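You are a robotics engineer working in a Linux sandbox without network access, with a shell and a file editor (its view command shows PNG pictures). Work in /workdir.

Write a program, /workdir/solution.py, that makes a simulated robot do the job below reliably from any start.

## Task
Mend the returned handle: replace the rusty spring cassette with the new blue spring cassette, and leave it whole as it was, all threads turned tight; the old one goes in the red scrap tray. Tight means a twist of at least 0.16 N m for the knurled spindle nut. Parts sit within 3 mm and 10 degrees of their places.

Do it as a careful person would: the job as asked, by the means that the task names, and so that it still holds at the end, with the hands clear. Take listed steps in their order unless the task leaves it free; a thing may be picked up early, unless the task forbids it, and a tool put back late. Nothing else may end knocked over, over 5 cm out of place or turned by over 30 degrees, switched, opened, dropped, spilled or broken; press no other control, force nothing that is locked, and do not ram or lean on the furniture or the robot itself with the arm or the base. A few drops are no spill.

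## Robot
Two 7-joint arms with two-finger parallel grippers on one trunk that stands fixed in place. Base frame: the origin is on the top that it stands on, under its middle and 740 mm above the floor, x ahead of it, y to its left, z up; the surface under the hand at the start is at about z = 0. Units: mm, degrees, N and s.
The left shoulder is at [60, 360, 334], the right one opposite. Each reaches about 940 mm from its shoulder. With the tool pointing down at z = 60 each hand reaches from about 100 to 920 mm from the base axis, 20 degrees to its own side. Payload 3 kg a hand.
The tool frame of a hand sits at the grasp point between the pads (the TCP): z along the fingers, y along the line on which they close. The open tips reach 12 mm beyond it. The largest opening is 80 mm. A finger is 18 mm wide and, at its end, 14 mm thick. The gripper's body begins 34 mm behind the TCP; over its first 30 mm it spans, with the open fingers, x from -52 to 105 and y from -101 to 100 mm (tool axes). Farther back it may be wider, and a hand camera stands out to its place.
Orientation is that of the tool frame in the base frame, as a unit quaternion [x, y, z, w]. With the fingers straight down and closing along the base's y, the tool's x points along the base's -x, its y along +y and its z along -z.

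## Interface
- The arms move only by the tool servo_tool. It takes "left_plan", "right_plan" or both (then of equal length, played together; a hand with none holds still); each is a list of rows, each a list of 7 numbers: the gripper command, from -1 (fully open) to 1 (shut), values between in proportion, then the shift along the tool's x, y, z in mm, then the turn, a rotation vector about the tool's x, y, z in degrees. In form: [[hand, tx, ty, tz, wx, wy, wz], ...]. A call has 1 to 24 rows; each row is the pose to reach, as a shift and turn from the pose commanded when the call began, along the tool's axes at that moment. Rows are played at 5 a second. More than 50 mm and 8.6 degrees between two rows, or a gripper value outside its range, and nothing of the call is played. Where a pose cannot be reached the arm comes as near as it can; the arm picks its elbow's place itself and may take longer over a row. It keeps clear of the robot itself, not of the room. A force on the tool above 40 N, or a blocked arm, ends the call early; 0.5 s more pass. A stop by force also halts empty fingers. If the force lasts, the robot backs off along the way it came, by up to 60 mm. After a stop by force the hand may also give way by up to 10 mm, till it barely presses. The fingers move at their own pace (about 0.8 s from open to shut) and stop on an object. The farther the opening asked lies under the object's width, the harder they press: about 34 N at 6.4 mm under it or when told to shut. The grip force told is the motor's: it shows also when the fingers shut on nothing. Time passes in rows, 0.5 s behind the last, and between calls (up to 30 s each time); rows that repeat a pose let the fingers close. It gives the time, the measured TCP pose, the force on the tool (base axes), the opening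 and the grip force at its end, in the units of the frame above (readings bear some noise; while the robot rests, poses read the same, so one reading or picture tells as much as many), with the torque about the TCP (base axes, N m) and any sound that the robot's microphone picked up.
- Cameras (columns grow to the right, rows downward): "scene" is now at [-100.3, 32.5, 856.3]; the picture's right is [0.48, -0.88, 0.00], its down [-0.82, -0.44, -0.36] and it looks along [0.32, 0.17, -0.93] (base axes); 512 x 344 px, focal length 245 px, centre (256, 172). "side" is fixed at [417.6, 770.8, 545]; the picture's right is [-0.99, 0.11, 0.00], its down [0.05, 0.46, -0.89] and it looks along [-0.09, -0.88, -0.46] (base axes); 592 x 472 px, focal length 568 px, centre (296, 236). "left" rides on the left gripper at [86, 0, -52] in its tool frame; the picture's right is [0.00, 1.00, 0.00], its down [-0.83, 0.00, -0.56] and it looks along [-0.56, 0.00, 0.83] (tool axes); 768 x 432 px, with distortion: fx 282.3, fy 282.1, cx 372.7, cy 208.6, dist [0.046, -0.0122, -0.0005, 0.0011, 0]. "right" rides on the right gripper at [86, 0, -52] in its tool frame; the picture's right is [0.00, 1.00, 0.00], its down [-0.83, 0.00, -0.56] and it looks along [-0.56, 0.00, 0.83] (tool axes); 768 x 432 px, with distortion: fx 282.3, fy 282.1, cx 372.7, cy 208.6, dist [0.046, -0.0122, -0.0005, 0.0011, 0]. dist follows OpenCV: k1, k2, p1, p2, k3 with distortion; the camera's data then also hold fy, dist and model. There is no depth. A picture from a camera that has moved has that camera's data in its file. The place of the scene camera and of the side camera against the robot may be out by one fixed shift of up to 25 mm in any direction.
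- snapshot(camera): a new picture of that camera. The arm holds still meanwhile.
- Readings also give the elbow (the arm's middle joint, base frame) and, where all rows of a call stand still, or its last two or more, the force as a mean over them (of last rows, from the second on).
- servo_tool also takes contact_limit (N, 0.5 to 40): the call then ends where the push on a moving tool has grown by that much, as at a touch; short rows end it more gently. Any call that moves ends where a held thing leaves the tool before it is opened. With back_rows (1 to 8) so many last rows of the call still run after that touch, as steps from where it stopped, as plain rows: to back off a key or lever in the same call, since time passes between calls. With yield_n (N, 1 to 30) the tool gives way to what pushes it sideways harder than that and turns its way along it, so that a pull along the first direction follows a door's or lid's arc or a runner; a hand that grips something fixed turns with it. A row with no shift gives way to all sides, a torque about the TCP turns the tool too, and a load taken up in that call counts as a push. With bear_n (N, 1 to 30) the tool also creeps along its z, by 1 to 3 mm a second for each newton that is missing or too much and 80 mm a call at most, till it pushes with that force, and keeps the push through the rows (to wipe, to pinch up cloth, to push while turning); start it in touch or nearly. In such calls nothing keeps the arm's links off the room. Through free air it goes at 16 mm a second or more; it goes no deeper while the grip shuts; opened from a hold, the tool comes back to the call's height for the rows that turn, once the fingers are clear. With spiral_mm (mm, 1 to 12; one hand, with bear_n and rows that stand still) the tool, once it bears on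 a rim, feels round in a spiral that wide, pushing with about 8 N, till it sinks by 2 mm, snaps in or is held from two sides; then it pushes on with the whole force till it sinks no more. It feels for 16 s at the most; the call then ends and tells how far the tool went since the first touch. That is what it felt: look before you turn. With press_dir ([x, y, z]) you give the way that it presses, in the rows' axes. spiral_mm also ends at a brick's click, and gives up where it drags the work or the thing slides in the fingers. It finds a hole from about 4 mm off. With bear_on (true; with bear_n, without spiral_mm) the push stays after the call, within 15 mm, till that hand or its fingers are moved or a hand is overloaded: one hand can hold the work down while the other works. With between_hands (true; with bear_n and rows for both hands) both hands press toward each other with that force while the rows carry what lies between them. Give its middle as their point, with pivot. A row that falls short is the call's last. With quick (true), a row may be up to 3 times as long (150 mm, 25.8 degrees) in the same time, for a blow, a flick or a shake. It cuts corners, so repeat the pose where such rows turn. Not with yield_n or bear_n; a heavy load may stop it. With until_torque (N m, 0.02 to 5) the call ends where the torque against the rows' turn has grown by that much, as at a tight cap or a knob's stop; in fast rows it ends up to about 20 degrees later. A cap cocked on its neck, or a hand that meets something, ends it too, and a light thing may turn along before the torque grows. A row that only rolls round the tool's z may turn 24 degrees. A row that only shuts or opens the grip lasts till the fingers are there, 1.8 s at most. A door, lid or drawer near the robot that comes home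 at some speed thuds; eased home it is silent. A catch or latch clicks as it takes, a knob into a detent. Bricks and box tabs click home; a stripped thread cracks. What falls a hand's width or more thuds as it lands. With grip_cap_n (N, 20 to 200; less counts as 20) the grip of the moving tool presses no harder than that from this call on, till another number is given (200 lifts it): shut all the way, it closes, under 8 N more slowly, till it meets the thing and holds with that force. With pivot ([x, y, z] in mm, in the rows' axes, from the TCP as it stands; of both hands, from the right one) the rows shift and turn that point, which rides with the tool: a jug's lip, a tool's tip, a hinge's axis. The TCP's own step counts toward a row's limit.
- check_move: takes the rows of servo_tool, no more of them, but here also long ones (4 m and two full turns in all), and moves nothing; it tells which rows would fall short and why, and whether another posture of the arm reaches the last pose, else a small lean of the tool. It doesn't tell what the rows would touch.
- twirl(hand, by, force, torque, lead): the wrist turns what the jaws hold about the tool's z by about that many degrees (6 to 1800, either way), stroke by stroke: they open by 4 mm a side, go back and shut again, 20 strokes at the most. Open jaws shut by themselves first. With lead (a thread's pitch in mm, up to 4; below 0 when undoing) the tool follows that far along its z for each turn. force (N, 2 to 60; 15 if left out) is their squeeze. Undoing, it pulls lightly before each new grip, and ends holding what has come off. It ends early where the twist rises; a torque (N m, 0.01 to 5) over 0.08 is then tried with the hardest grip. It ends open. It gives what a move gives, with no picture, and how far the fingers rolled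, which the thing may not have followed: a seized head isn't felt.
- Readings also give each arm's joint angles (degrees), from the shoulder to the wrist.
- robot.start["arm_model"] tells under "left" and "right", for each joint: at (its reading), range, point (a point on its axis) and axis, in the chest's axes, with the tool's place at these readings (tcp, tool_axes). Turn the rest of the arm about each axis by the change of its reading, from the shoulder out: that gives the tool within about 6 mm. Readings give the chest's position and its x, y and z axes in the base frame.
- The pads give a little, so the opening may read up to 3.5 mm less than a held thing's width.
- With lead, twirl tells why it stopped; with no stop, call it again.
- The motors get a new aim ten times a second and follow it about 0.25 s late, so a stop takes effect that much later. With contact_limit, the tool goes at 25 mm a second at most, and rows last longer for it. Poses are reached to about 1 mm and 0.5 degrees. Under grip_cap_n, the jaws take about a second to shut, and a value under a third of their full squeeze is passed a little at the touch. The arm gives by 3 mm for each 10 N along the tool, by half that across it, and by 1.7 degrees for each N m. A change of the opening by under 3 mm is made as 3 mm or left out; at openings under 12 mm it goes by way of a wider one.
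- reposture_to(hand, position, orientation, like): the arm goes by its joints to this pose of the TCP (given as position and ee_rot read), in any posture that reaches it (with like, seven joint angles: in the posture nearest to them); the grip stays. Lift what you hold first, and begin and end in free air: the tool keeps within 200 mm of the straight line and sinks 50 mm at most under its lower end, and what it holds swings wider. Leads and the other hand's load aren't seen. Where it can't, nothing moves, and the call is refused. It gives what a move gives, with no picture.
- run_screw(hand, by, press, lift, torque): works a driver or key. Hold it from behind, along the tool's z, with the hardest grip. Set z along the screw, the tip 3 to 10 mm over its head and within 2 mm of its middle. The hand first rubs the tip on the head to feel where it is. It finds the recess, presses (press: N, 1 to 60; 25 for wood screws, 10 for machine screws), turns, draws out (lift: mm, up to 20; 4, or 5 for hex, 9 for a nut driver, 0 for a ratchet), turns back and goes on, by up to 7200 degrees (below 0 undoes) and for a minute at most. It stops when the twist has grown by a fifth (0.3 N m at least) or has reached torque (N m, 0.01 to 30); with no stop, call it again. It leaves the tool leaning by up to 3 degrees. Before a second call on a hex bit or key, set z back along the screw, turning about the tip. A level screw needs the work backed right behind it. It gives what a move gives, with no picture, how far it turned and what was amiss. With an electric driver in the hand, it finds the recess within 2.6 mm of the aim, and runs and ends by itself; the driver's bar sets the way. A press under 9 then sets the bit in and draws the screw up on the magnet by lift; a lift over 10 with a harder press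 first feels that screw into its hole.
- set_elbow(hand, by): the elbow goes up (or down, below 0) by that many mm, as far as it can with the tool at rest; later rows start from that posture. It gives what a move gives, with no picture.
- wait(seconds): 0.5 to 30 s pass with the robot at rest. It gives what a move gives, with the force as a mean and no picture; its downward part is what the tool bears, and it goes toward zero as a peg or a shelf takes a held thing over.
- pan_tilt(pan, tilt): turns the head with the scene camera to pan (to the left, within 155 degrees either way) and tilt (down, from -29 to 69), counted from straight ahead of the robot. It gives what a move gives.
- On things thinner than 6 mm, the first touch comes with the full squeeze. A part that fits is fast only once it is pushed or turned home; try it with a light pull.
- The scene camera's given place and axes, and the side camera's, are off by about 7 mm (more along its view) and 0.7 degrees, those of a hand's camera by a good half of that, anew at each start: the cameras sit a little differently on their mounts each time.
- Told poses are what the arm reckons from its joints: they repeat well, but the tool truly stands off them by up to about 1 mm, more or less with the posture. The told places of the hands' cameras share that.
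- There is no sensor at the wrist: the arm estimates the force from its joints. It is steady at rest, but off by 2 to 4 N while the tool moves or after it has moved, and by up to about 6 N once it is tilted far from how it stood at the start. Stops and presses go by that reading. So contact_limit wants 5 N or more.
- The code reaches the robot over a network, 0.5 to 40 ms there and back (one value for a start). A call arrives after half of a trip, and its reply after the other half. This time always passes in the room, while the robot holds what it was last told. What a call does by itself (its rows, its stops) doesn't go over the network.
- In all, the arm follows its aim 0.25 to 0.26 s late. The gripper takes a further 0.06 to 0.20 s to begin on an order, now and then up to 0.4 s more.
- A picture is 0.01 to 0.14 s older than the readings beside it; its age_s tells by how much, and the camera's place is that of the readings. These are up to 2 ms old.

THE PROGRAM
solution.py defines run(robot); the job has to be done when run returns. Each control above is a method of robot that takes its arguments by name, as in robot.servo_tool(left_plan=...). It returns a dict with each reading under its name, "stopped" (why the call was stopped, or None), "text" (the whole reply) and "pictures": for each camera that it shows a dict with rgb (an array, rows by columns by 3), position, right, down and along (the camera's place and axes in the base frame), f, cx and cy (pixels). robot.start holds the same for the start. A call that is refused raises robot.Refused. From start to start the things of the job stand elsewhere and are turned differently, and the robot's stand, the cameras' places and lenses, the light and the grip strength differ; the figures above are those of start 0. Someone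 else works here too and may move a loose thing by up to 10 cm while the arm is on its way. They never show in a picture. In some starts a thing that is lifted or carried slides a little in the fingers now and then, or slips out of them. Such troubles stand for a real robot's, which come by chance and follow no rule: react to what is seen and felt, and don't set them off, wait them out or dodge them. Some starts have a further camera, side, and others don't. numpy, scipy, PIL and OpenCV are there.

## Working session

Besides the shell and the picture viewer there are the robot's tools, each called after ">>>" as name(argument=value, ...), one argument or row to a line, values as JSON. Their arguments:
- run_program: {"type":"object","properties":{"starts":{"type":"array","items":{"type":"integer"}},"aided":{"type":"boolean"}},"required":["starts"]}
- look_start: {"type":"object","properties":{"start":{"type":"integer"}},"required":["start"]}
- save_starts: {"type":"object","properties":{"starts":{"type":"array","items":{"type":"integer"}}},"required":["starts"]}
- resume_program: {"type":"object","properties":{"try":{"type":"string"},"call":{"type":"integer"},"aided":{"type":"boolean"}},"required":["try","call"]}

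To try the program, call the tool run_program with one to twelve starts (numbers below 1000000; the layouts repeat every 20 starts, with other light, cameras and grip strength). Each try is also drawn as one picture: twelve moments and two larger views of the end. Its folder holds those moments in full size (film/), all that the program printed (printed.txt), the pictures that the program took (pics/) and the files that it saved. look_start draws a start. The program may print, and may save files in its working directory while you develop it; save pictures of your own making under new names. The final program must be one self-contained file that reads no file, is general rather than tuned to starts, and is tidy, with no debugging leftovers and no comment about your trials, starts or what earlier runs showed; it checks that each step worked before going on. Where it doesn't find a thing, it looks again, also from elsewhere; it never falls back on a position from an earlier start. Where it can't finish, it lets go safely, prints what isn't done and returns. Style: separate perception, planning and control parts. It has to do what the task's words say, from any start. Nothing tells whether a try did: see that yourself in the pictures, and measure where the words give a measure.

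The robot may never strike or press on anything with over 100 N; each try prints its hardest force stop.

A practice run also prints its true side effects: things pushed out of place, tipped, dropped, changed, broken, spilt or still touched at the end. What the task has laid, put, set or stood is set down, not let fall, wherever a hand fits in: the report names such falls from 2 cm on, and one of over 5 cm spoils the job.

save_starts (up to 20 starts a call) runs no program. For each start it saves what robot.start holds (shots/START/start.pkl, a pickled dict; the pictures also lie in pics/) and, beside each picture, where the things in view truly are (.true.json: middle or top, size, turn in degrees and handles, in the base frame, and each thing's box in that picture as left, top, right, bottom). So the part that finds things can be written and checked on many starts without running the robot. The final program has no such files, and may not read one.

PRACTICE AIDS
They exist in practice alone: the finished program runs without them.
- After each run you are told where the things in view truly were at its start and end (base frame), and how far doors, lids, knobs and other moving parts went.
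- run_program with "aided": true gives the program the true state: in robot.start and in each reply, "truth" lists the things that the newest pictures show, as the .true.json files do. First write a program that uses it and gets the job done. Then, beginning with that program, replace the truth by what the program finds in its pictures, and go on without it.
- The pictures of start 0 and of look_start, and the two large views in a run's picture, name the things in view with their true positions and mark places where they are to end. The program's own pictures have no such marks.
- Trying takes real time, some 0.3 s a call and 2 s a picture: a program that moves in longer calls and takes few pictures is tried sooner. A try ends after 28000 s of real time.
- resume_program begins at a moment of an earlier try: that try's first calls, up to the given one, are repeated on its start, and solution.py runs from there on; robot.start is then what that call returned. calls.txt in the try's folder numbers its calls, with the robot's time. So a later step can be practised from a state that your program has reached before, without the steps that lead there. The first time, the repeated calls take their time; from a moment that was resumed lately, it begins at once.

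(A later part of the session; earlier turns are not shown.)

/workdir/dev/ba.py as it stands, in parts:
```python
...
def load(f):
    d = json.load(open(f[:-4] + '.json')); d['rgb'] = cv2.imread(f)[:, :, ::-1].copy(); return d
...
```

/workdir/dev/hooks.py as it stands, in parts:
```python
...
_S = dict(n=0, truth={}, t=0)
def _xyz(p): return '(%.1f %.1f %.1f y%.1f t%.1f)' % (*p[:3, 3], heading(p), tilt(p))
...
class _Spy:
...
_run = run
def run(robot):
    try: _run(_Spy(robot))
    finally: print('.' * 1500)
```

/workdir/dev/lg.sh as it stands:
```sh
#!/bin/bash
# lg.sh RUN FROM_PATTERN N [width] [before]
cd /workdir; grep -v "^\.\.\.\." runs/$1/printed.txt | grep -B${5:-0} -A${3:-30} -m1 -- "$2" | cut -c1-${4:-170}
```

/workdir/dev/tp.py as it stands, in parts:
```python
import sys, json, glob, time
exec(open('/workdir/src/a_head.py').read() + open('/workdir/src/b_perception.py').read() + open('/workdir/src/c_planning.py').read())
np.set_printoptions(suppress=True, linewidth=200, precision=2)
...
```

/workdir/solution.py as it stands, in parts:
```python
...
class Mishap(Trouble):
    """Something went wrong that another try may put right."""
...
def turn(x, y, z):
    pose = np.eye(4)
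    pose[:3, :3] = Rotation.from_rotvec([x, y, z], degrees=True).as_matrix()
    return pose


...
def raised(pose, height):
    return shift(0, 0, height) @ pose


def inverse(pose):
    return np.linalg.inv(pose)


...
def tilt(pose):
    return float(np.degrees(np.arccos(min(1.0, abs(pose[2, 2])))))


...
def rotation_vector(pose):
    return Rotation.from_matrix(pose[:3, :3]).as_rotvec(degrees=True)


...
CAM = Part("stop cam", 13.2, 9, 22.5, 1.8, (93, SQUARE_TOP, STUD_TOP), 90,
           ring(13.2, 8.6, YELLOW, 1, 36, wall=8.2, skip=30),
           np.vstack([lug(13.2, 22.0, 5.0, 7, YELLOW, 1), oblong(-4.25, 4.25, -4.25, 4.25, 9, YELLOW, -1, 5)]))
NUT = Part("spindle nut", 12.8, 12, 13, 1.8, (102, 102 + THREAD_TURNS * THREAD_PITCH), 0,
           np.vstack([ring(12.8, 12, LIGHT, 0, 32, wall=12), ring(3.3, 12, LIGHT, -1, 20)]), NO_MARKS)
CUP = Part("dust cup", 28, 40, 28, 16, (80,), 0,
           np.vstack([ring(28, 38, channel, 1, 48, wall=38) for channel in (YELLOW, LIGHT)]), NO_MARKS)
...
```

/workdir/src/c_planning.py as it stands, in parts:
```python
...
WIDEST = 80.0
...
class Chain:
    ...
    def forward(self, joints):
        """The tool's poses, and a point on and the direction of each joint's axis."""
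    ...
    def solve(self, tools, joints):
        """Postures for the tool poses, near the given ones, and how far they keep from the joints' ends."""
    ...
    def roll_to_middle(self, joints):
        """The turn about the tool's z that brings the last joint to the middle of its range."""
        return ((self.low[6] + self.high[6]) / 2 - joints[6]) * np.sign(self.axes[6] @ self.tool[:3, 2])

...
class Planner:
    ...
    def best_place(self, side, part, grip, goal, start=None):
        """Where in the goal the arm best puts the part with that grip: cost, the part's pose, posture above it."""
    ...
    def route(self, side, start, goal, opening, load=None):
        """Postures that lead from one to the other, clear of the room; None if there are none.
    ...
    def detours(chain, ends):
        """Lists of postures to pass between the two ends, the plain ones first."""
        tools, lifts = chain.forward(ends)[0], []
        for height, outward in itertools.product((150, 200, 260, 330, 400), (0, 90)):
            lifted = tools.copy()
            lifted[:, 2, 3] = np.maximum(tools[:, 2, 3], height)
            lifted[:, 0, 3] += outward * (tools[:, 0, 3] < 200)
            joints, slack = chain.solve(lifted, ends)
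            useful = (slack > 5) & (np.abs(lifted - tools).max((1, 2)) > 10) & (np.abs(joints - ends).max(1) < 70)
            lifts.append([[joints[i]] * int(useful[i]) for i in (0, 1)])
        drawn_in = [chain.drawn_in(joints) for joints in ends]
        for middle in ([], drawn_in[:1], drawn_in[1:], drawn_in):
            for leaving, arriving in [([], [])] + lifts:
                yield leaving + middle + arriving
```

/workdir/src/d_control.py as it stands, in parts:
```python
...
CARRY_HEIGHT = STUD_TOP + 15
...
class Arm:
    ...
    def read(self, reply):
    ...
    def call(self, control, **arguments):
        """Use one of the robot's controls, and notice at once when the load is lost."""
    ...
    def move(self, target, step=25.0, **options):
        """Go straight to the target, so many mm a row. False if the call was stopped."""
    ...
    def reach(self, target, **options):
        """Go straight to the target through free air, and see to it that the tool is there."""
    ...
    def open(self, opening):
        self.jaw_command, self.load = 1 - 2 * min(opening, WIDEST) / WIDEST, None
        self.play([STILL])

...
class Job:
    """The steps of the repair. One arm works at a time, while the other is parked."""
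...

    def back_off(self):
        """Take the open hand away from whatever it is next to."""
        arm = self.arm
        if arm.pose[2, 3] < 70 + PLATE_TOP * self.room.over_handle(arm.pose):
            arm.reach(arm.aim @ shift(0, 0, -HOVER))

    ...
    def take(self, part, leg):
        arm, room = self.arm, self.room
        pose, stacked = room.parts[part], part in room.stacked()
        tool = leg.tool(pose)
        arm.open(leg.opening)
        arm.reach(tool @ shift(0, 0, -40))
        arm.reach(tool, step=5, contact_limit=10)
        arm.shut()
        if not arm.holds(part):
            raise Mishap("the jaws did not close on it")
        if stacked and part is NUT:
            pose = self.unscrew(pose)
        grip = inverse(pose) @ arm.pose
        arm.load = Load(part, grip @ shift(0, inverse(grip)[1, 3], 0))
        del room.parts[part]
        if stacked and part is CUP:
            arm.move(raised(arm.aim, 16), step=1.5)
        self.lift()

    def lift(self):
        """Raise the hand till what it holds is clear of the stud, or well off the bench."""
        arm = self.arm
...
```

```bash
cd /workdir && dev/lg.sh 024_start14 "no free way" 16 170 8; echo; dev/lg.sh 024_start15 "no free way" 6 170 4; echo;  dev/lg.sh 024_start18 "not seen where" 10 170 5
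```

```text
   #39 59s r servo2  (250.3 30.0 155.8 y0.2 t0.3) f[-1,1,-1] op46.0/0  
   #40 62s r servo9 contac=10 (250.1 30.4 115.8 y0.2 t0.2) f[0,2,-1] op46.0/0  
   #41 63s r servo3 grip_c=40 (250.1 30.4 115.8 y0.2 t0.2) f[-1,1,1] op25.1/41  
   #42 123s r twirl by=-800 force=40 lead=-1 (250.2 30.0 118.5 y-101.0 t0.7) q[20,7,42,150,-12,24,-187] f[-1,2,0] op39.0/0 fingers rolled: -800.0 | strokes: 6 
   #43 197s r twirl by=-800 force=40 lead=-1 (250.7 30.2 120.3 y160.0 t1.1) q[11,8,50,150,-15,24,-85] f[0,2,-1] op39.0/0 fingers rolled: -800.0 | strokes: 6 
   #44 247s r twirl by=-800 force=40 lead=-1 (250.3 30.6 126.6 y-59.3 t0.9) q[-21,29,78,147,-50,37,-201] f[0,2,-2] op25.1/40 fingers rolled: -680.0 | strokes: 5 | stopped
   #45 248s r servo3 grip_c=40 (250.3 30.6 126.6 y-59.3 t0.9) f[0,2,-2] op25.1/39  
   #46 249s r servo3  (250.2 30.1 139.0 y-59.3 t0.9) f[0,3,-1] op25.1/39  
The spindle nut: there is no free way for the arm. Trying again.
   #47 251s r servo1  (250.1 30.0 138.9 y-59.3 t0.9) f[0,3,-1] op25.1/40  
The spindle nut: there is no free way for the arm. Trying again.
   #48 254s r servo1  (250.1 30.1 138.9 y-59.3 t0.9) f[0,3,-1] op25.1/40  
   #49 256s r repos  (285.8 48.7 195.9 y-94.9 t15.1) q[2,8,63,134,-21,56,-187] f[0,0,-2] op25.1/40  dq 0
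   #50 258s r repos  (190.0 120.9 400.3 y-119.6 t0.7) q[30,-15,41,121,10,70,-174] f[1,1,0] op25.1/40  dq 2
   #51 260s r repos  (198.5 149.4 236.2 y-123.9 t4.4) q[37,4,39,130,-10,46,-153] f[0,2,-1] op25.1/40  dq 6
   #52 261s r repos  (100.0 120.1 58.7 y-119.7 t0.8) q[57,23,25,139,-29,22,-134] f[0,2,-1] op25.1/40  dq 1
   #53 265s r servo16 contac=6 (100.1 120.4 13.5 y-119.7 t0.8) f[2,1,0] op25.1/40 row16 TOUCH 
   #54 266s r servo1  (100.1 120.3 13.4 y-119.7 t0.8) f[2,2,-1] op46.0/0  
   #55 267s r servo3  (99.1 119.6 89.2 y-119.7 t0.8) f[1,2,0] op46.0/0  
   #56 look right 
  find spindle n 12 (100.0 120.1 0.0 y-60.0 t0.0) share 0.83 TRUE [100.0, 120.0, 6.0] y-27.0 t0
  leg spindle n ('right', '(100.0 120.1 13.8 y-135.0 t0.0)', 'aside 0', 'direct', 'cost 0.8') 2.0s
   #57 270s l repos  (416.3 782.3 292.4 y49.3 t10.2) q[76,-11,-125,115,-2,65,1] f[0,0,0] op80.0/0  dq 6
   #58 272s r servo2  (100.6 120.2 89.7 y-135.0 t0.3) f[0,1,0] op46.0/0  
   #59 look right 

   #41 187s r twirl by=-800 force=40 lead=-1 (249.7 30.4 121.3 y-59.6 t0.8) q[-14,20,72,148,-40,31,-208] f[-1,0,-2] op38.5/0 fingers rolled: -760.0 | strokes: 5 
   #42 246s r twirl by=-800 force=40 lead=-1 (249.9 30.0 128.5 y-58.2 t0.7) q[-20,25,78,148,-46,35,-205] f[0,0,-3] op24.5/37 fingers rolled: -720.0 | strokes: 5 | stopped
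   #43 248s r servo3 grip_c=40 (249.9 30.0 128.5 y-58.2 t0.7) f[0,-1,-3] op24.5/36  
   #44 248s r servo2  (250.0 29.6 139.1 y-58.2 t0.7) f[1,-1,-4] op24.5/37  
The spindle nut: there is no free way for the arm. Trying again.
   #45 250s r servo1  (250.1 29.6 139.1 y-58.2 t0.7) f[1,-1,-5] op24.5/37  
   #46 253s r repos  (313.3 97.5 131.8 y-102.7 t6.1) q[6,29,55,127,-32,47,-174] f[0,-2,-2] op24.5/37  dq 0
   #47 254s r repos  (355.6 176.2 159.4 y-144.1 t7.2) q[36,30,28,106,-17,56,-144] f[-1,-3,-2] op24.5/37  dq 1
   #48 256s r repos  (339.1 280.6 259.8 y-178.5 t0.8) q[65,30,2,86,-2,64,-114] f[-2,-1,-4] op24.5/37  dq 3
   #49 257s r repos  (340.0 279.8 59.0 y-178.5 t0.6) q[66,47,0,90,-1,44,-114] f[-1,-1,-1] op24.5/37  dq 0
   #50 261s r servo16 contac=6 (339.8 279.8 15.5 y-178.6 t0.7) f[0,-2,0] op24.5/37 row16 TOUCH 

Done: take off the dust cup
  leg spindle n ('left', '(250.0 -169.6 115.8 y-0.3 t0.0)', 'aside 0', 'direct', 'cost 0.0') 0.1s
   #44 76s l repos  (250.3 -169.3 190.9 y-0.2 t0.2) q[70,13,0,124,0,43,70] f[-1,0,1] op76.0/0  dq 0
   #45 look left 
  spindle spindle n (250.0 -169.6 102.0 y-0.3 t0.0) dz 0.0 share 0.46 TRUE [250.0, -170.0, 108.0] y-90.0 t0
The spindle nut: it is not seen where it should be. Trying again.
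   #46 77s l servo1  (249.9 -169.4 190.8 y-0.5 t0.2) f[-1,0,1] op76.0/0  
   #47 78s l repos  (290.4 -158.8 260.8 y14.7 t34.1) q[50,14,7,112,33,69,55] f[-1,0,2] op76.0/0  dq 0
   #48 look left 
  find spindle n 520 (460.9 -366.9 0.0 y0.0 t0.0) share 0.33 TRUE [250.0, -170.0, 108.0] y-90.0 t0
  find spindle n 520 (276.7 89.1 4.0 y0.0 t0.0) share 0.62 TRUE [250.0, -170.0, 108.0] y-90.0 t0
  find spindle n 520 (207.4 -272.1 8.0 y0.0 t0.0) share 0.40 TRUE [250.0, -170.0, 108.0] y-90.0 t0
  find spindle n 520 (242.9 -156.2 80.0 y0.0 t0.0) share 0.42 TRUE [250.0, -170.0, 108.0] y-90.0 t0
  spindle spindle n (250.0 -169.6 102.0 y-0.3 t0.0) dz 0.0 share 0.98 TRUE [250.0, -170.0, 108.0] y-90.0 t0
  leg spindle n ('left', '(250.0 -169.6 115.8 y-0.3 t0.0)', 'aside 0', 'direct', 'cost 0.0') 0.1s
   #49 81s l repos  (249.8 -169.6 190.2 y-0.2 t0.3) q[69,13,2,124,0,43,70] f[1,0,4] op76.0/0  dq 1
```

```bash
cd /workdir && for r in 024_start14 024_start15 024_start0 024_start6 024_start9 024_start18 024_start17; do echo == $r; grep -B1 "twirl" runs/$r/printed.txt | grep -v "^--" | sed 's/ f\[[^]]*\]//; s/fingers rolled://; s/force=.. lead=-*1//; s/op[0-9.]*\/[0-9]*//; s/| stopped: /S /' | cut -c4-135; done
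```

```text
== 024_start14
#41 63s r servo3 grip_c=40 (250.1 30.4 115.8 y0.2 t0.2)   
#42 123s r twirl by=-800  (250.2 30.0 118.5 y-101.0 t0.7) q[20,7,42,150,-12,24,-187]   -800.0 | strokes: 6 
#43 197s r twirl by=-800  (250.7 30.2 120.3 y160.0 t1.1) q[11,8,50,150,-15,24,-85]   -800.0 | strokes: 6 
#44 247s r twirl by=-800  (250.3 30.6 126.6 y-59.3 t0.9) q[-21,29,78,147,-50,37,-201]   -680.0 | strokes: 5 S it has come off its th
#196 497s r servo13 contac=6 (250.4 30.3 122.4 y90.6 t0.2)  row13 TOUCH 
#197 547s r twirl by=720  (250.5 29.6 119.9 y90.2 t0.8) q[37,6,26,150,-4,25,-24]   720.0 | strokes: 6 
#198 548s r servo1  (250.4 29.6 119.8 y90.2 t0.3)   
#199 599s r twirl by=720  (250.5 29.7 118.1 y89.8 t0.6) q[31,6,31,150,-7,25,-21]   720.0 | strokes: 6 
#200 600s r servo1  (250.4 30.1 118.0 y89.8 t0.2)   
#201 650s r twirl by=720  (251.7 29.6 116.6 y89.7 t0.6) q[30,7,32,150,-9,25,-20]   720.0 | strokes: 6 
#202 652s r servo1  (250.5 30.4 116.5 y89.5 t0.1)   
#203 679s r twirl by=720  (250.8 29.7 115.8 y124.8 t0.1) q[26,7,36,150,-11,24,-53]   25.0 | strokes: 4 S it turns too hard, or the s
== 024_start15
#39 64s r servo3 grip_c=40 (250.4 30.2 115.5 y0.6 t0.2)   
#40 125s r twirl by=-800  (249.5 29.9 117.4 y-100.4 t0.2) q[22,8,40,150,-12,25,-187]   -800.0 | strokes: 6 
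#41 187s r twirl by=-800  (249.7 30.4 121.3 y-59.6 t0.8) q[-14,20,72,148,-40,31,-208]   -760.0 | strokes: 5 
#42 246s r twirl by=-800  (249.9 30.0 128.5 y-58.2 t0.7) q[-20,25,78,148,-46,35,-205]   -720.0 | strokes: 5 S it has come off its th
#214 515s r servo13 contac=6 (249.9 31.1 122.1 y90.6 t0.1)  row13 TOUCH 
#215 566s r twirl by=720  (249.6 30.9 120.2 y90.3 t0.6) q[39,6,24,150,-5,24,-23]   720.0 | strokes: 6 
#216 567s r servo1  (249.6 30.0 120.0 y90.3 t0.4)   
#217 618s r twirl by=720  (249.7 30.5 117.4 y89.8 t0.6) q[32,7,31,150,-7,25,-21]   720.0 | strokes: 6 
#218 620s r servo1  (249.6 30.4 117.3 y89.8 t0.1)   
#219 672s r twirl by=720  (249.7 30.0 115.5 y89.3 t0.8) q[29,7,33,150,-8,24,-20]   720.0 | strokes: 6 
#220 673s r servo1  (249.6 30.4 115.6 y89.2 t0.2)   
#221 749s r twirl by=720  (249.9 30.4 114.5 y61.7 t0.0) q[33,7,30,150,-9,24,9]   268.0 | strokes: 12 S it turns too hard, or the str
== 024_start0
#52 88s l servo3 grip_c=40 (199.7 -70.1 116.0 y-0.3 t0.3)   
#53 155s l twirl by=-800  (200.1 -69.7 118.3 y30.0 t0.5) q[56,8,15,147,-5,25,106]   -751.0 | strokes: 6 
#54 228s l twirl by=-800  (199.8 -70.3 121.5 y-69.3 t1.3) q[40,8,30,147,-12,26,12]   -800.0 | strokes: 6 
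#55 275s l twirl by=-800  (199.9 -70.1 127.1 y21.8 t1.4) q[49,7,22,146,-8,28,101]   -630.0 | strokes: 5 S it has come off its thread
#227 558s l servo13 contac=6 (199.9 -69.5 122.4 y-89.9 t0.2)  row13 TOUCH 
#228 599s l twirl by=720  (200.0 -70.1 119.9 y89.7 t0.6) q[19,12,50,146,-22,27,-183]   720.0 | strokes: 5 
#229 600s l servo1  (199.8 -68.9 120.1 y89.7 t0.4)   
#230 649s l twirl by=720  (200.0 -69.8 118.3 y89.0 t0.5) q[4,19,63,145,-35,32,-174]   720.0 | strokes: 5 
#231 650s l servo1  (200.0 -69.8 118.3 y89.0 t0.3)   
#232 700s l twirl by=720  (199.8 -70.0 116.8 y88.4 t0.6) q[-2,25,68,144,-45,34,-168]   720.0 | strokes: 5 
#233 701s l servo1  (199.9 -69.7 116.7 y88.4 t0.3)   
#234 738s l twirl by=720  (199.8 -69.6 115.8 y-82.1 t0.3) q[32,10,38,146,-14,26,0]   50.0 | strokes: 4 S it turns too hard, or the s
== 024_start6
#45 77s l servo3 grip_c=40 (301.2 -20.2 116.1 y0.1 t0.1)   
#46 147s l twirl by=-800  (299.4 -20.3 117.8 y40.5 t0.3) q[48,8,9,147,-3,25,100]   -761.0 | strokes: 6 
#47 210s l twirl by=-800  (299.7 -20.5 119.7 y40.2 t0.5) q[42,8,15,147,-5,26,102]   -720.0 | strokes: 5 
#48 269s l twirl by=-800  (299.9 -20.0 125.9 y40.5 t0.3) q[40,6,17,147,-4,27,101]   -720.0 | strokes: 5 S it has come off its thread
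#143 410s l servo13 contac=6 (299.5 -21.2 121.5 y-105.0 t0.2)  row13 TOUCH 
#144 461s l twirl by=720  (300.2 -19.9 118.2 y-105.7 t0.8) q[34,8,23,147,-7,27,-43]   720.0 | strokes: 6 
#145 463s l servo1  (299.5 -21.0 118.5 y-105.6 t0.3)   
#146 504s l twirl by=720  (300.2 -19.8 117.0 y73.9 t0.4) q[-9,18,62,146,-34,30,-204]   720.0 | strokes: 5 
#147 506s l servo1  (299.5 -21.2 117.1 y74.0 t0.0)   
#148 556s l twirl by=720  (299.9 -20.2 115.7 y73.5 t0.2) q[-14,23,66,145,-42,33,-199]   720.0 | strokes: 5 
#149 558s l servo1  (299.8 -20.7 115.8 y73.5 t0.2)   
#150 614s l twirl by=720  (299.9 -20.3 116.2 y-153.5 t0.3) q[10,11,45,147,-19,27,-82]   228.0 | strokes: 7 S it turns too hard, or t
== 024_start9
#45 74s l servo3 grip_c=40 (300.4 -20.4 115.4 y0.2 t0.1)   
#46 142s l twirl by=-800  (300.2 -20.1 117.0 y40.6 t0.5) q[47,8,10,147,-4,26,102]   -761.0 | strokes: 6 
#47 215s l twirl by=-800  (299.9 -19.9 119.2 y-59.1 t1.0) q[31,8,26,146,-8,27,4]   -800.0 | strokes: 6 
#48 263s l twirl by=-800  (299.7 -20.2 126.4 y40.7 t1.0) q[40,7,17,147,-4,28,102]   -640.0 | strokes: 5 S it has come off its thread
#141 403s l servo13 contac=6 (300.3 -20.4 122.0 y-90.0 t0.3)  row13 TOUCH 
#142 454s l twirl by=720  (300.2 -19.4 118.9 y-90.2 t1.1) q[36,8,20,147,-4,26,-30]   720.0 | strokes: 6 
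#143 455s l servo1  (300.2 -20.8 119.0 y-90.2 t0.2)   
#144 496s l twirl by=720  (300.3 -19.9 116.8 y89.5 t0.1) q[-10,19,62,146,-34,30,-189]   720.0 | strokes: 5 
#145 497s l servo1  (300.3 -19.9 116.7 y89.5 t0.1)   
#146 546s l twirl by=720  (300.0 -19.2 115.6 y89.2 t0.4) q[-14,22,66,145,-40,33,-184]   720.0 | strokes: 5 
#147 547s l servo1  (300.0 -19.4 115.6 y89.2 t0.2)   
#148 585s l twirl by=720  (300.2 -20.2 115.4 y-61.4 t0.8) q[24,9,32,148,-12,24,5]   92.0 | strokes: 4 S it turns too hard, or the st
== 024_start18
#54 87s l servo3 grip_c=40 (249.9 -170.2 115.9 y-0.2 t0.3)   
#55 156s l twirl by=-800  (250.5 -170.1 117.6 y61.1 t0.5) q[96,24,-25,124,18,34,119]   -781.0 | strokes: 6 
#56 232s l twirl by=-800  (251.2 -170.3 119.7 y-38.5 t0.9) q[76,21,-6,125,3,33,30]   -800.0 | strokes: 6 
#57 280s l twirl by=-800  (250.6 -169.9 126.3 y62.0 t0.5) q[100,23,-29,124,19,36,119]   -640.0 | strokes: 5 S it has come off its th
#147 413s l servo13 contac=6 (250.6 -170.6 122.6 y-90.6 t0.2)  row13 TOUCH 
#148 456s l twirl by=720  (250.6 -169.9 121.7 y89.2 t0.3) q[18,34,52,122,-41,43,-173]   720.0 | strokes: 5 
#149 457s l servo1  (250.7 -170.7 121.5 y89.2 t0.4)   
#150 505s l twirl by=720  (250.8 -170.1 119.7 y88.5 t0.5) q[14,38,57,121,-47,46,-171]   720.0 | strokes: 5 
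#151 506s l servo1  (250.8 -169.9 119.7 y88.4 t0.3)   
#152 560s l twirl by=720  (250.7 -170.2 117.5 y148.6 t0.2) q[21,33,49,122,-38,42,-116]   720.0 | strokes: 5 
#153 562s l servo1  (250.7 -170.2 117.4 y148.7 t0.2)   
#154 622s l twirl by=720  (250.1 -169.6 118.6 y150.5 t0.9) q[21,32,49,123,-39,41,-113]   720.0 | strokes: 7 
== 024_start17
#52 85s l servo3 grip_c=40 (249.6 -20.0 116.1 y0.3 t0.2)   
#53 154s l twirl by=-800  (249.5 -20.1 117.8 y30.7 t0.5) q[48,4,16,152,-3,23,96]   -751.0 | strokes: 6 
#54 216s l twirl by=-800  (249.7 -20.3 119.7 y31.1 t0.8) q[42,4,21,151,-5,25,98]   -720.0 | strokes: 5 
#55 275s l twirl by=-800  (249.8 -20.0 125.8 y31.4 t0.3) q[39,3,24,152,-3,26,97]   -720.0 | strokes: 5 S it has come off its thread 
#149 426s l servo13 contac=6 (249.7 -21.0 121.5 y-104.7 t0.5)  row13 TOUCH 
#150 478s l twirl by=720  (249.8 -20.5 119.5 y-105.4 t0.9) q[39,5,23,151,-6,25,-38]   720.0 | strokes: 6 
#151 479s l servo1  (249.9 -20.2 119.4 y-105.3 t0.2)   
#152 530s l twirl by=720  (249.8 -20.3 118.5 y-105.1 t0.1) q[32,5,30,152,-6,24,-37]   720.0 | strokes: 6 
#153 531s l servo1  (249.8 -20.3 118.5 y-105.0 t0.1)   
#154 573s l twirl by=720  (249.8 -19.9 117.1 y74.5 t0.1) q[-10,15,68,150,-31,27,-200]   720.0 | strokes: 5 
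#155 574s l servo1  (249.9 -19.6 116.8 y74.6 t0.1)   
#156 659s l twirl by=720  (250.2 -20.2 118.1 y-27.7 t0.1) q[29,5,33,152,-7,24,41]   283.0 | strokes: 10 S it turns too hard, or the 
```

```bash
cd /workdir && python3 - <<'E'
p='src/c_planning.py'; s=open(p).read()
old=s[s.index("        tools, lifts = chain.forward(ends)[0], []"):s.index("            lifts.append(")]
new='''        tools, lifts = chain.forward(ends)[0], []
        for height, outward in itertools.product((150, 200, 260, 330, 400), (0, 90)):
            lifted = tools.copy()
            lifted[:, 2, 3] = np.maximum(tools[:, 2, 3], height)
            lifted[:, 0, 3] += outward * (tools[:, 0, 3] < 200)
            joints, slack = chain.solve(lifted, ends.clip(chain.low + 12, chain.high - 12))
            useful = (slack > 2) & (np.abs(lifted - tools).max((1, 2)) > 10) & (np.abs(joints - ends).max(1) < 70)
'''
s=s.replace(old,new); open(p,'w').write(s)

p='src/d_control.py'; s=open(p).read()
s=s.replace('''        if stacked and part is CUP:
            arm.move(raised(arm.aim, 16), step=1.5)
        self.lift()
''','''        if stacked and part is CUP:
            arm.move(raised(arm.aim, 16), step=1.5)
        self.lift()
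        if stacked and part is NUT:
            self.centre_wrist()
''')
s=s.replace('''    def back_off(self):''','''    def centre_wrist(self):
        """Roll the hand till its last joint has room to turn either way."""
        arm = self.arm
        arm.reach(arm.aim @ turn(0, 0, self.room.chains[arm.side].roll_to_middle(arm.joints)))

    def back_off(self):''')
open(p,'w').write(s)
E
cat > dev/drops.py <<'E'


# ---- dev: forced drops ----
_D = dict(rng=None, count={}, goal=None)
DROP_LIMIT = {'dust cup': 2, 'spindle nut': 2, 'stop cam': 2, 'rusty spring cassette': 2, 'blue spring cassette': 2}
_take0, _lift0 = Job.take, Job.lift
def _take(self, part, leg):
    if _D['rng'] is None: _D['rng'] = np.random.default_rng(int(abs(self.room.handle[:2, 3].sum()) * 1000))
    key = part.name, leg.goal.kind == 'spindle'
    n = _D['count'].get(key, 0); _D['want'] = n < DROP_LIMIT[part.name] and leg.goal.kind != 'aside'; _D['goal'] = leg.goal
    _D['count'][key] = n + 1
    _take0(self, part, leg)
    if not _D['want']: return
    arm, rng, chain = self.arm, _D['rng'], self.room.chains[self.arm.side]
    grip = arm.load.grip
    _, place, posture = self.planner.best_place(arm.side, part, grip, leg.goal, arm.joints)
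    if place is None: return
    above = raised(place @ grip, min(45, CARRY_HEIGHT - place[2, 3]))
    way = self.planner.route(arm.side, arm.joints, chain.solve(above[None], posture[None])[0][0], arm.opening, arm.load.balls)
    if way is None: return
    stops = [arm.joints] + way
    poses = chain.forward(np.vstack([np.linspace(a, b, 200) for a, b in zip(stops, stops[1:])]))[0]
    rows = [poses[0]]
    for p in poses:
        d = inverse(rows[-1]) @ p
        if np.linalg.norm(d[:3, 3]) > (10 if len(rows) < 2 or part in (NUT, CAM) else 20) or np.linalg.norm(rotation_vector(d)) > 7: rows.append(p)
    rows = rows[1:22]
    k = int(rng.integers(0, min(len(rows), 14)))
    if leg.goal.kind == 'spindle' and len(rows) < 21: k = int(rng.integers(max(0, len(rows) - 10), len(rows)))
    rows = rows[:k + 3]
    steps = [inverse(arm.aim) @ r for r in rows]
    op = 1 - 2 * min(part.opening, WIDEST) / WIDEST
    plan = [[1.0 if i < k else op, *s[:3, 3], *rotation_vector(s)] for i, s in enumerate(steps)]
    arm.load = None; arm.jaw_command = op
    arm.call('servo_tool', **{arm.side + '_plan': np.array(plan).tolist()}); arm.aim = arm.pose
    print('DROP', part.name, 'at', _xyz(rows[k] @ inverse(grip)), 'rel', (rows[k][:2, 3] - self.room.handle[:2, 3]).round())
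    _D['report'] = part
    raise Mishap('forced drop')
Job.take = _take
_search0 = Job.search
def _search(self, part, *a, **k):
    try: return _search0(self, part, *a, **k)
    finally:
        if _D.get('report') is part:
            _D['report'] = None; h = self.room.handle[:3, 3]
            t = [t for n, t in _S['truth'].items() if part.name in n]
            print('LANDED', part.name, t and ((np.array(t[0]['centre']) - h).round(), 'tilt', t[0]['tilt']), 'found', part in self.room.parts and ((self.room.parts[part][:3, 3] - h).round(), round(tilt(self.room.parts[part]))))
Job.search = _search
E
cat > dev/mk.sh <<'E'
#!/bin/bash
# mk.sh [final | extra dev files]
cd /workdir
if [ "$1" = final ]; then cat src/*.py > solution.py; else cat src/*.py dev/hooks.py "$@" > solution.py; fi
python3 -m py_compile solution.py && python3 -m pyflakes solution.py 2>/dev/null | head; wc -l solution.py
E
sed -i "s/finally: print('.' \* 1500)/finally: print('\\\\n' * 1500)/" dev/hooks.py; tail -3 dev/hooks.py; dev/mk.sh dev/drops.py
```

```text
def run(robot):
    try: _run(_Spy(robot))
    finally: print('\n' * 1500)
1567 solution.py
```

>>> run_program(
  starts=[1],
  aided=true,
)

```text
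start 1: the program crashed; ended at 76 s after 44 calls; force stops 0; side effects: dust cup is still touched; picture: runs/025_start1/film.png
truly, at the start (base frame, mm): blue spring cassette middle [358.0, -275.0, 7.0], turned -49.0 degrees; dust cup middle [300.0, -20.0, 100.0], turned -90.0 degrees; red scrap tray top [290.0, 260.0, 4.0], turned -90.0 degrees; returns carton middle [620.0, 410.0, 65.0], turned -88.0 degrees; handle leaflet middle [539.0, 37.0, 133.0], turned -80.0 degrees; foam block middle [870.0, 340.0, 130.0]; test bin middle [620.0, -500.0, 38.0], turned -93.0 degrees; red scrap tray middle [290.0, 260.0, 13.0], turned -90.0 degrees
truly, at the end (base frame, mm): blue spring cassette middle [358.0, -275.0, 7.0], turned -49.0 degrees; knurled spindle nut middle [300.0, -20.0, 108.0], turned -90.0 degrees; dust cup middle [141.0, -80.0, 65.0], turned -90.0 degrees; red scrap tray top [290.0, 260.0, 4.0], turned -90.0 degrees; red scrap tray middle [290.0, 260.0, 13.0], turned -90.0 degrees; handle leaflet middle [539.0, 37.0, 133.0], turned -80.0 degrees





































































































































































































































































































































































































































































































































































































































































































































































































































































































































































































































































































































































































































































































































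




































































































































































Traceback (most recent call last):
  File "solution.py", line 1518, in run
    try: _run(_Spy(robot))
         ~~~~^^^^^^^^^^^^^
  File "solution.py", line 1448, in run
    steps[0][1]()
    ~~~~~~~~~~~^^
  File "solution.py", line 1064, in <lambda>
    ("take off the dust cup", lambda: self.bring(CUP, plan.bench)),
                                      ~~~~~~~~~~^^^^^^^^^^^^^^^^^
  File "solution.py", line 1229, in bring
    self.take(part, leg)
    ~~~~~~~~~^^^^^^^^^^^
  File "solution.py", line 1547, in _take
    k = int(rng.integers(0, min(len(rows), 14)))
            ~~~~~~~~~~~~^^^^^^^^^^^^^^^^^^^^^^^
  File "numpy/random/_generator.pyx", line 677, in numpy.random._generator.Generator.integers
  File "numpy/random/_bounded_integers.pyx", line 1334, in numpy.random._bounded_integers._rand_int64
ValueError: high <= 0
```

```bash
cd /workdir && dev/lg.sh 025_start1 "leg dust" 24 170 0 | grep -v '^$'
```

```text
  leg dust cup ('left', '(299.6 -19.4 108.0 y-0.2 t0.0)', 'aside 0', 'direct', 'cost 1.2') 0.5s
   #26 48s l repos  (299.6 -19.5 183.2 y-0.1 t0.3) q[66,-2,-9,147,-1,36,59] f[1,0,1] op80.2/0  dq 9
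   #27 look left 
  spindle dust cup (299.6 -19.4 80.0 y-0.2 t0.0) dz 0.0 share 0.69 TRUE [300.0, -20.0, 100.0] y-90.0 t0
   #28 49s l servo1  (299.6 -19.5 183.2 y-0.1 t0.3) f[1,0,1] op76.0/0  
   #29 50s l servo2  (299.7 -19.3 148.1 y-0.1 t0.3) f[0,0,1] op76.0/0  
   #30 52s l servo9 contac=10 (299.2 -19.8 107.7 y-0.1 t0.3) f[0,0,1] op76.0/0  
   #31 54s l servo3 grip_c=40 (299.2 -20.0 107.9 y-0.1 t0.3) f[0,0,1] op55.9/40  
   #32 56s l servo11  (299.4 -19.6 124.4 y-0.1 t0.2) f[0,0,1] op55.9/40 heard: pop 
   #33 58s l servo5  (299.7 -19.1 152.3 y-0.1 t0.3) f[-1,1,1] op55.9/40  
   #34 61s l servo11  (139.8 -82.2 97.9 y0.1 t0.3) f[0,0,1] op76.0/0 heard: thud 
DROP dust cup at (140.2 -81.0 110.5 y0.0 t0.0) rel [-160.  -62.]
The dust cup: forced drop. Trying again.
   #35 62s l servo1  (139.8 -82.2 98.3 y0.1 t0.3) f[0,0,1] op76.0/0  
   #36 64s l repos  (182.5 -82.1 189.2 y0.0 t33.8) q[58,6,7,134,34,61,42] f[-2,0,1] op76.0/0  dq 0
   #37 look left 
  find dust cup 520 (141.1 -79.9 0.0 y0.0 t0.0) share 0.99 TRUE [142.0, -81.0, 20.0] y-90.0 t0
LANDED dust cup (array([-158.,  -62.,   20.]), 'tilt', 0) found (array([-159.,  -60.,    0.]), 0)
  leg dust cup ('left', '(141.1 -79.9 28.0 y-75.0 t0.0)', 'aside 0', 'direct', 'cost 0.6') 2.3s
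   #38 70s l repos  (140.8 -79.4 103.1 y-75.2 t0.1) q[77,10,2,148,-1,23,5] f[1,0,-1] op76.0/0  dq 2
   #39 look left 
  find dust cup 12 (141.6 -79.9 0.0 y0.0 t0.0) share 0.71 TRUE [142.0, -81.0, 20.0] y-90.0 t0
   #40 71s l servo1  (141.0 -79.4 103.2 y-74.9 t0.0) f[1,0,-1] op76.0/0  
   #41 72s l servo2  (141.6 -80.0 68.6 y-74.9 t0.0) f[-1,0,0] op76.0/0  
   #42 74s l servo8 contac=10 (141.3 -80.1 28.1 y-75.0 t0.0) f[-1,-1,1] op76.0/0  
```

```bash
cd /workdir && sed -i "s/print('\\\\n' \* 1500)/print('.' * 1500)/" dev/hooks.py && sed -i "s/^    rows = rows\[1:22\]/    rows = rows[1:22]\n    if len(rows) < 2: return/" dev/drops.py && python3 - <<'E'
p='/workdir/dev/hooks.py'; s=open(p).read()
s=s.replace("""    try: _run(_Spy(robot))
""","""    try: _run(_Spy(robot))
    except Exception:
        import traceback; print(traceback.format_exc())
""")
open(p,'w').write(s)
E
tail -6 dev/hooks.py; dev/mk.sh dev/drops.py
```

```text
_run = run
def run(robot):
    try: _run(_Spy(robot))
    except Exception:
        import traceback; print(traceback.format_exc())
    finally: print('.' * 1500)
1570 solution.py
```

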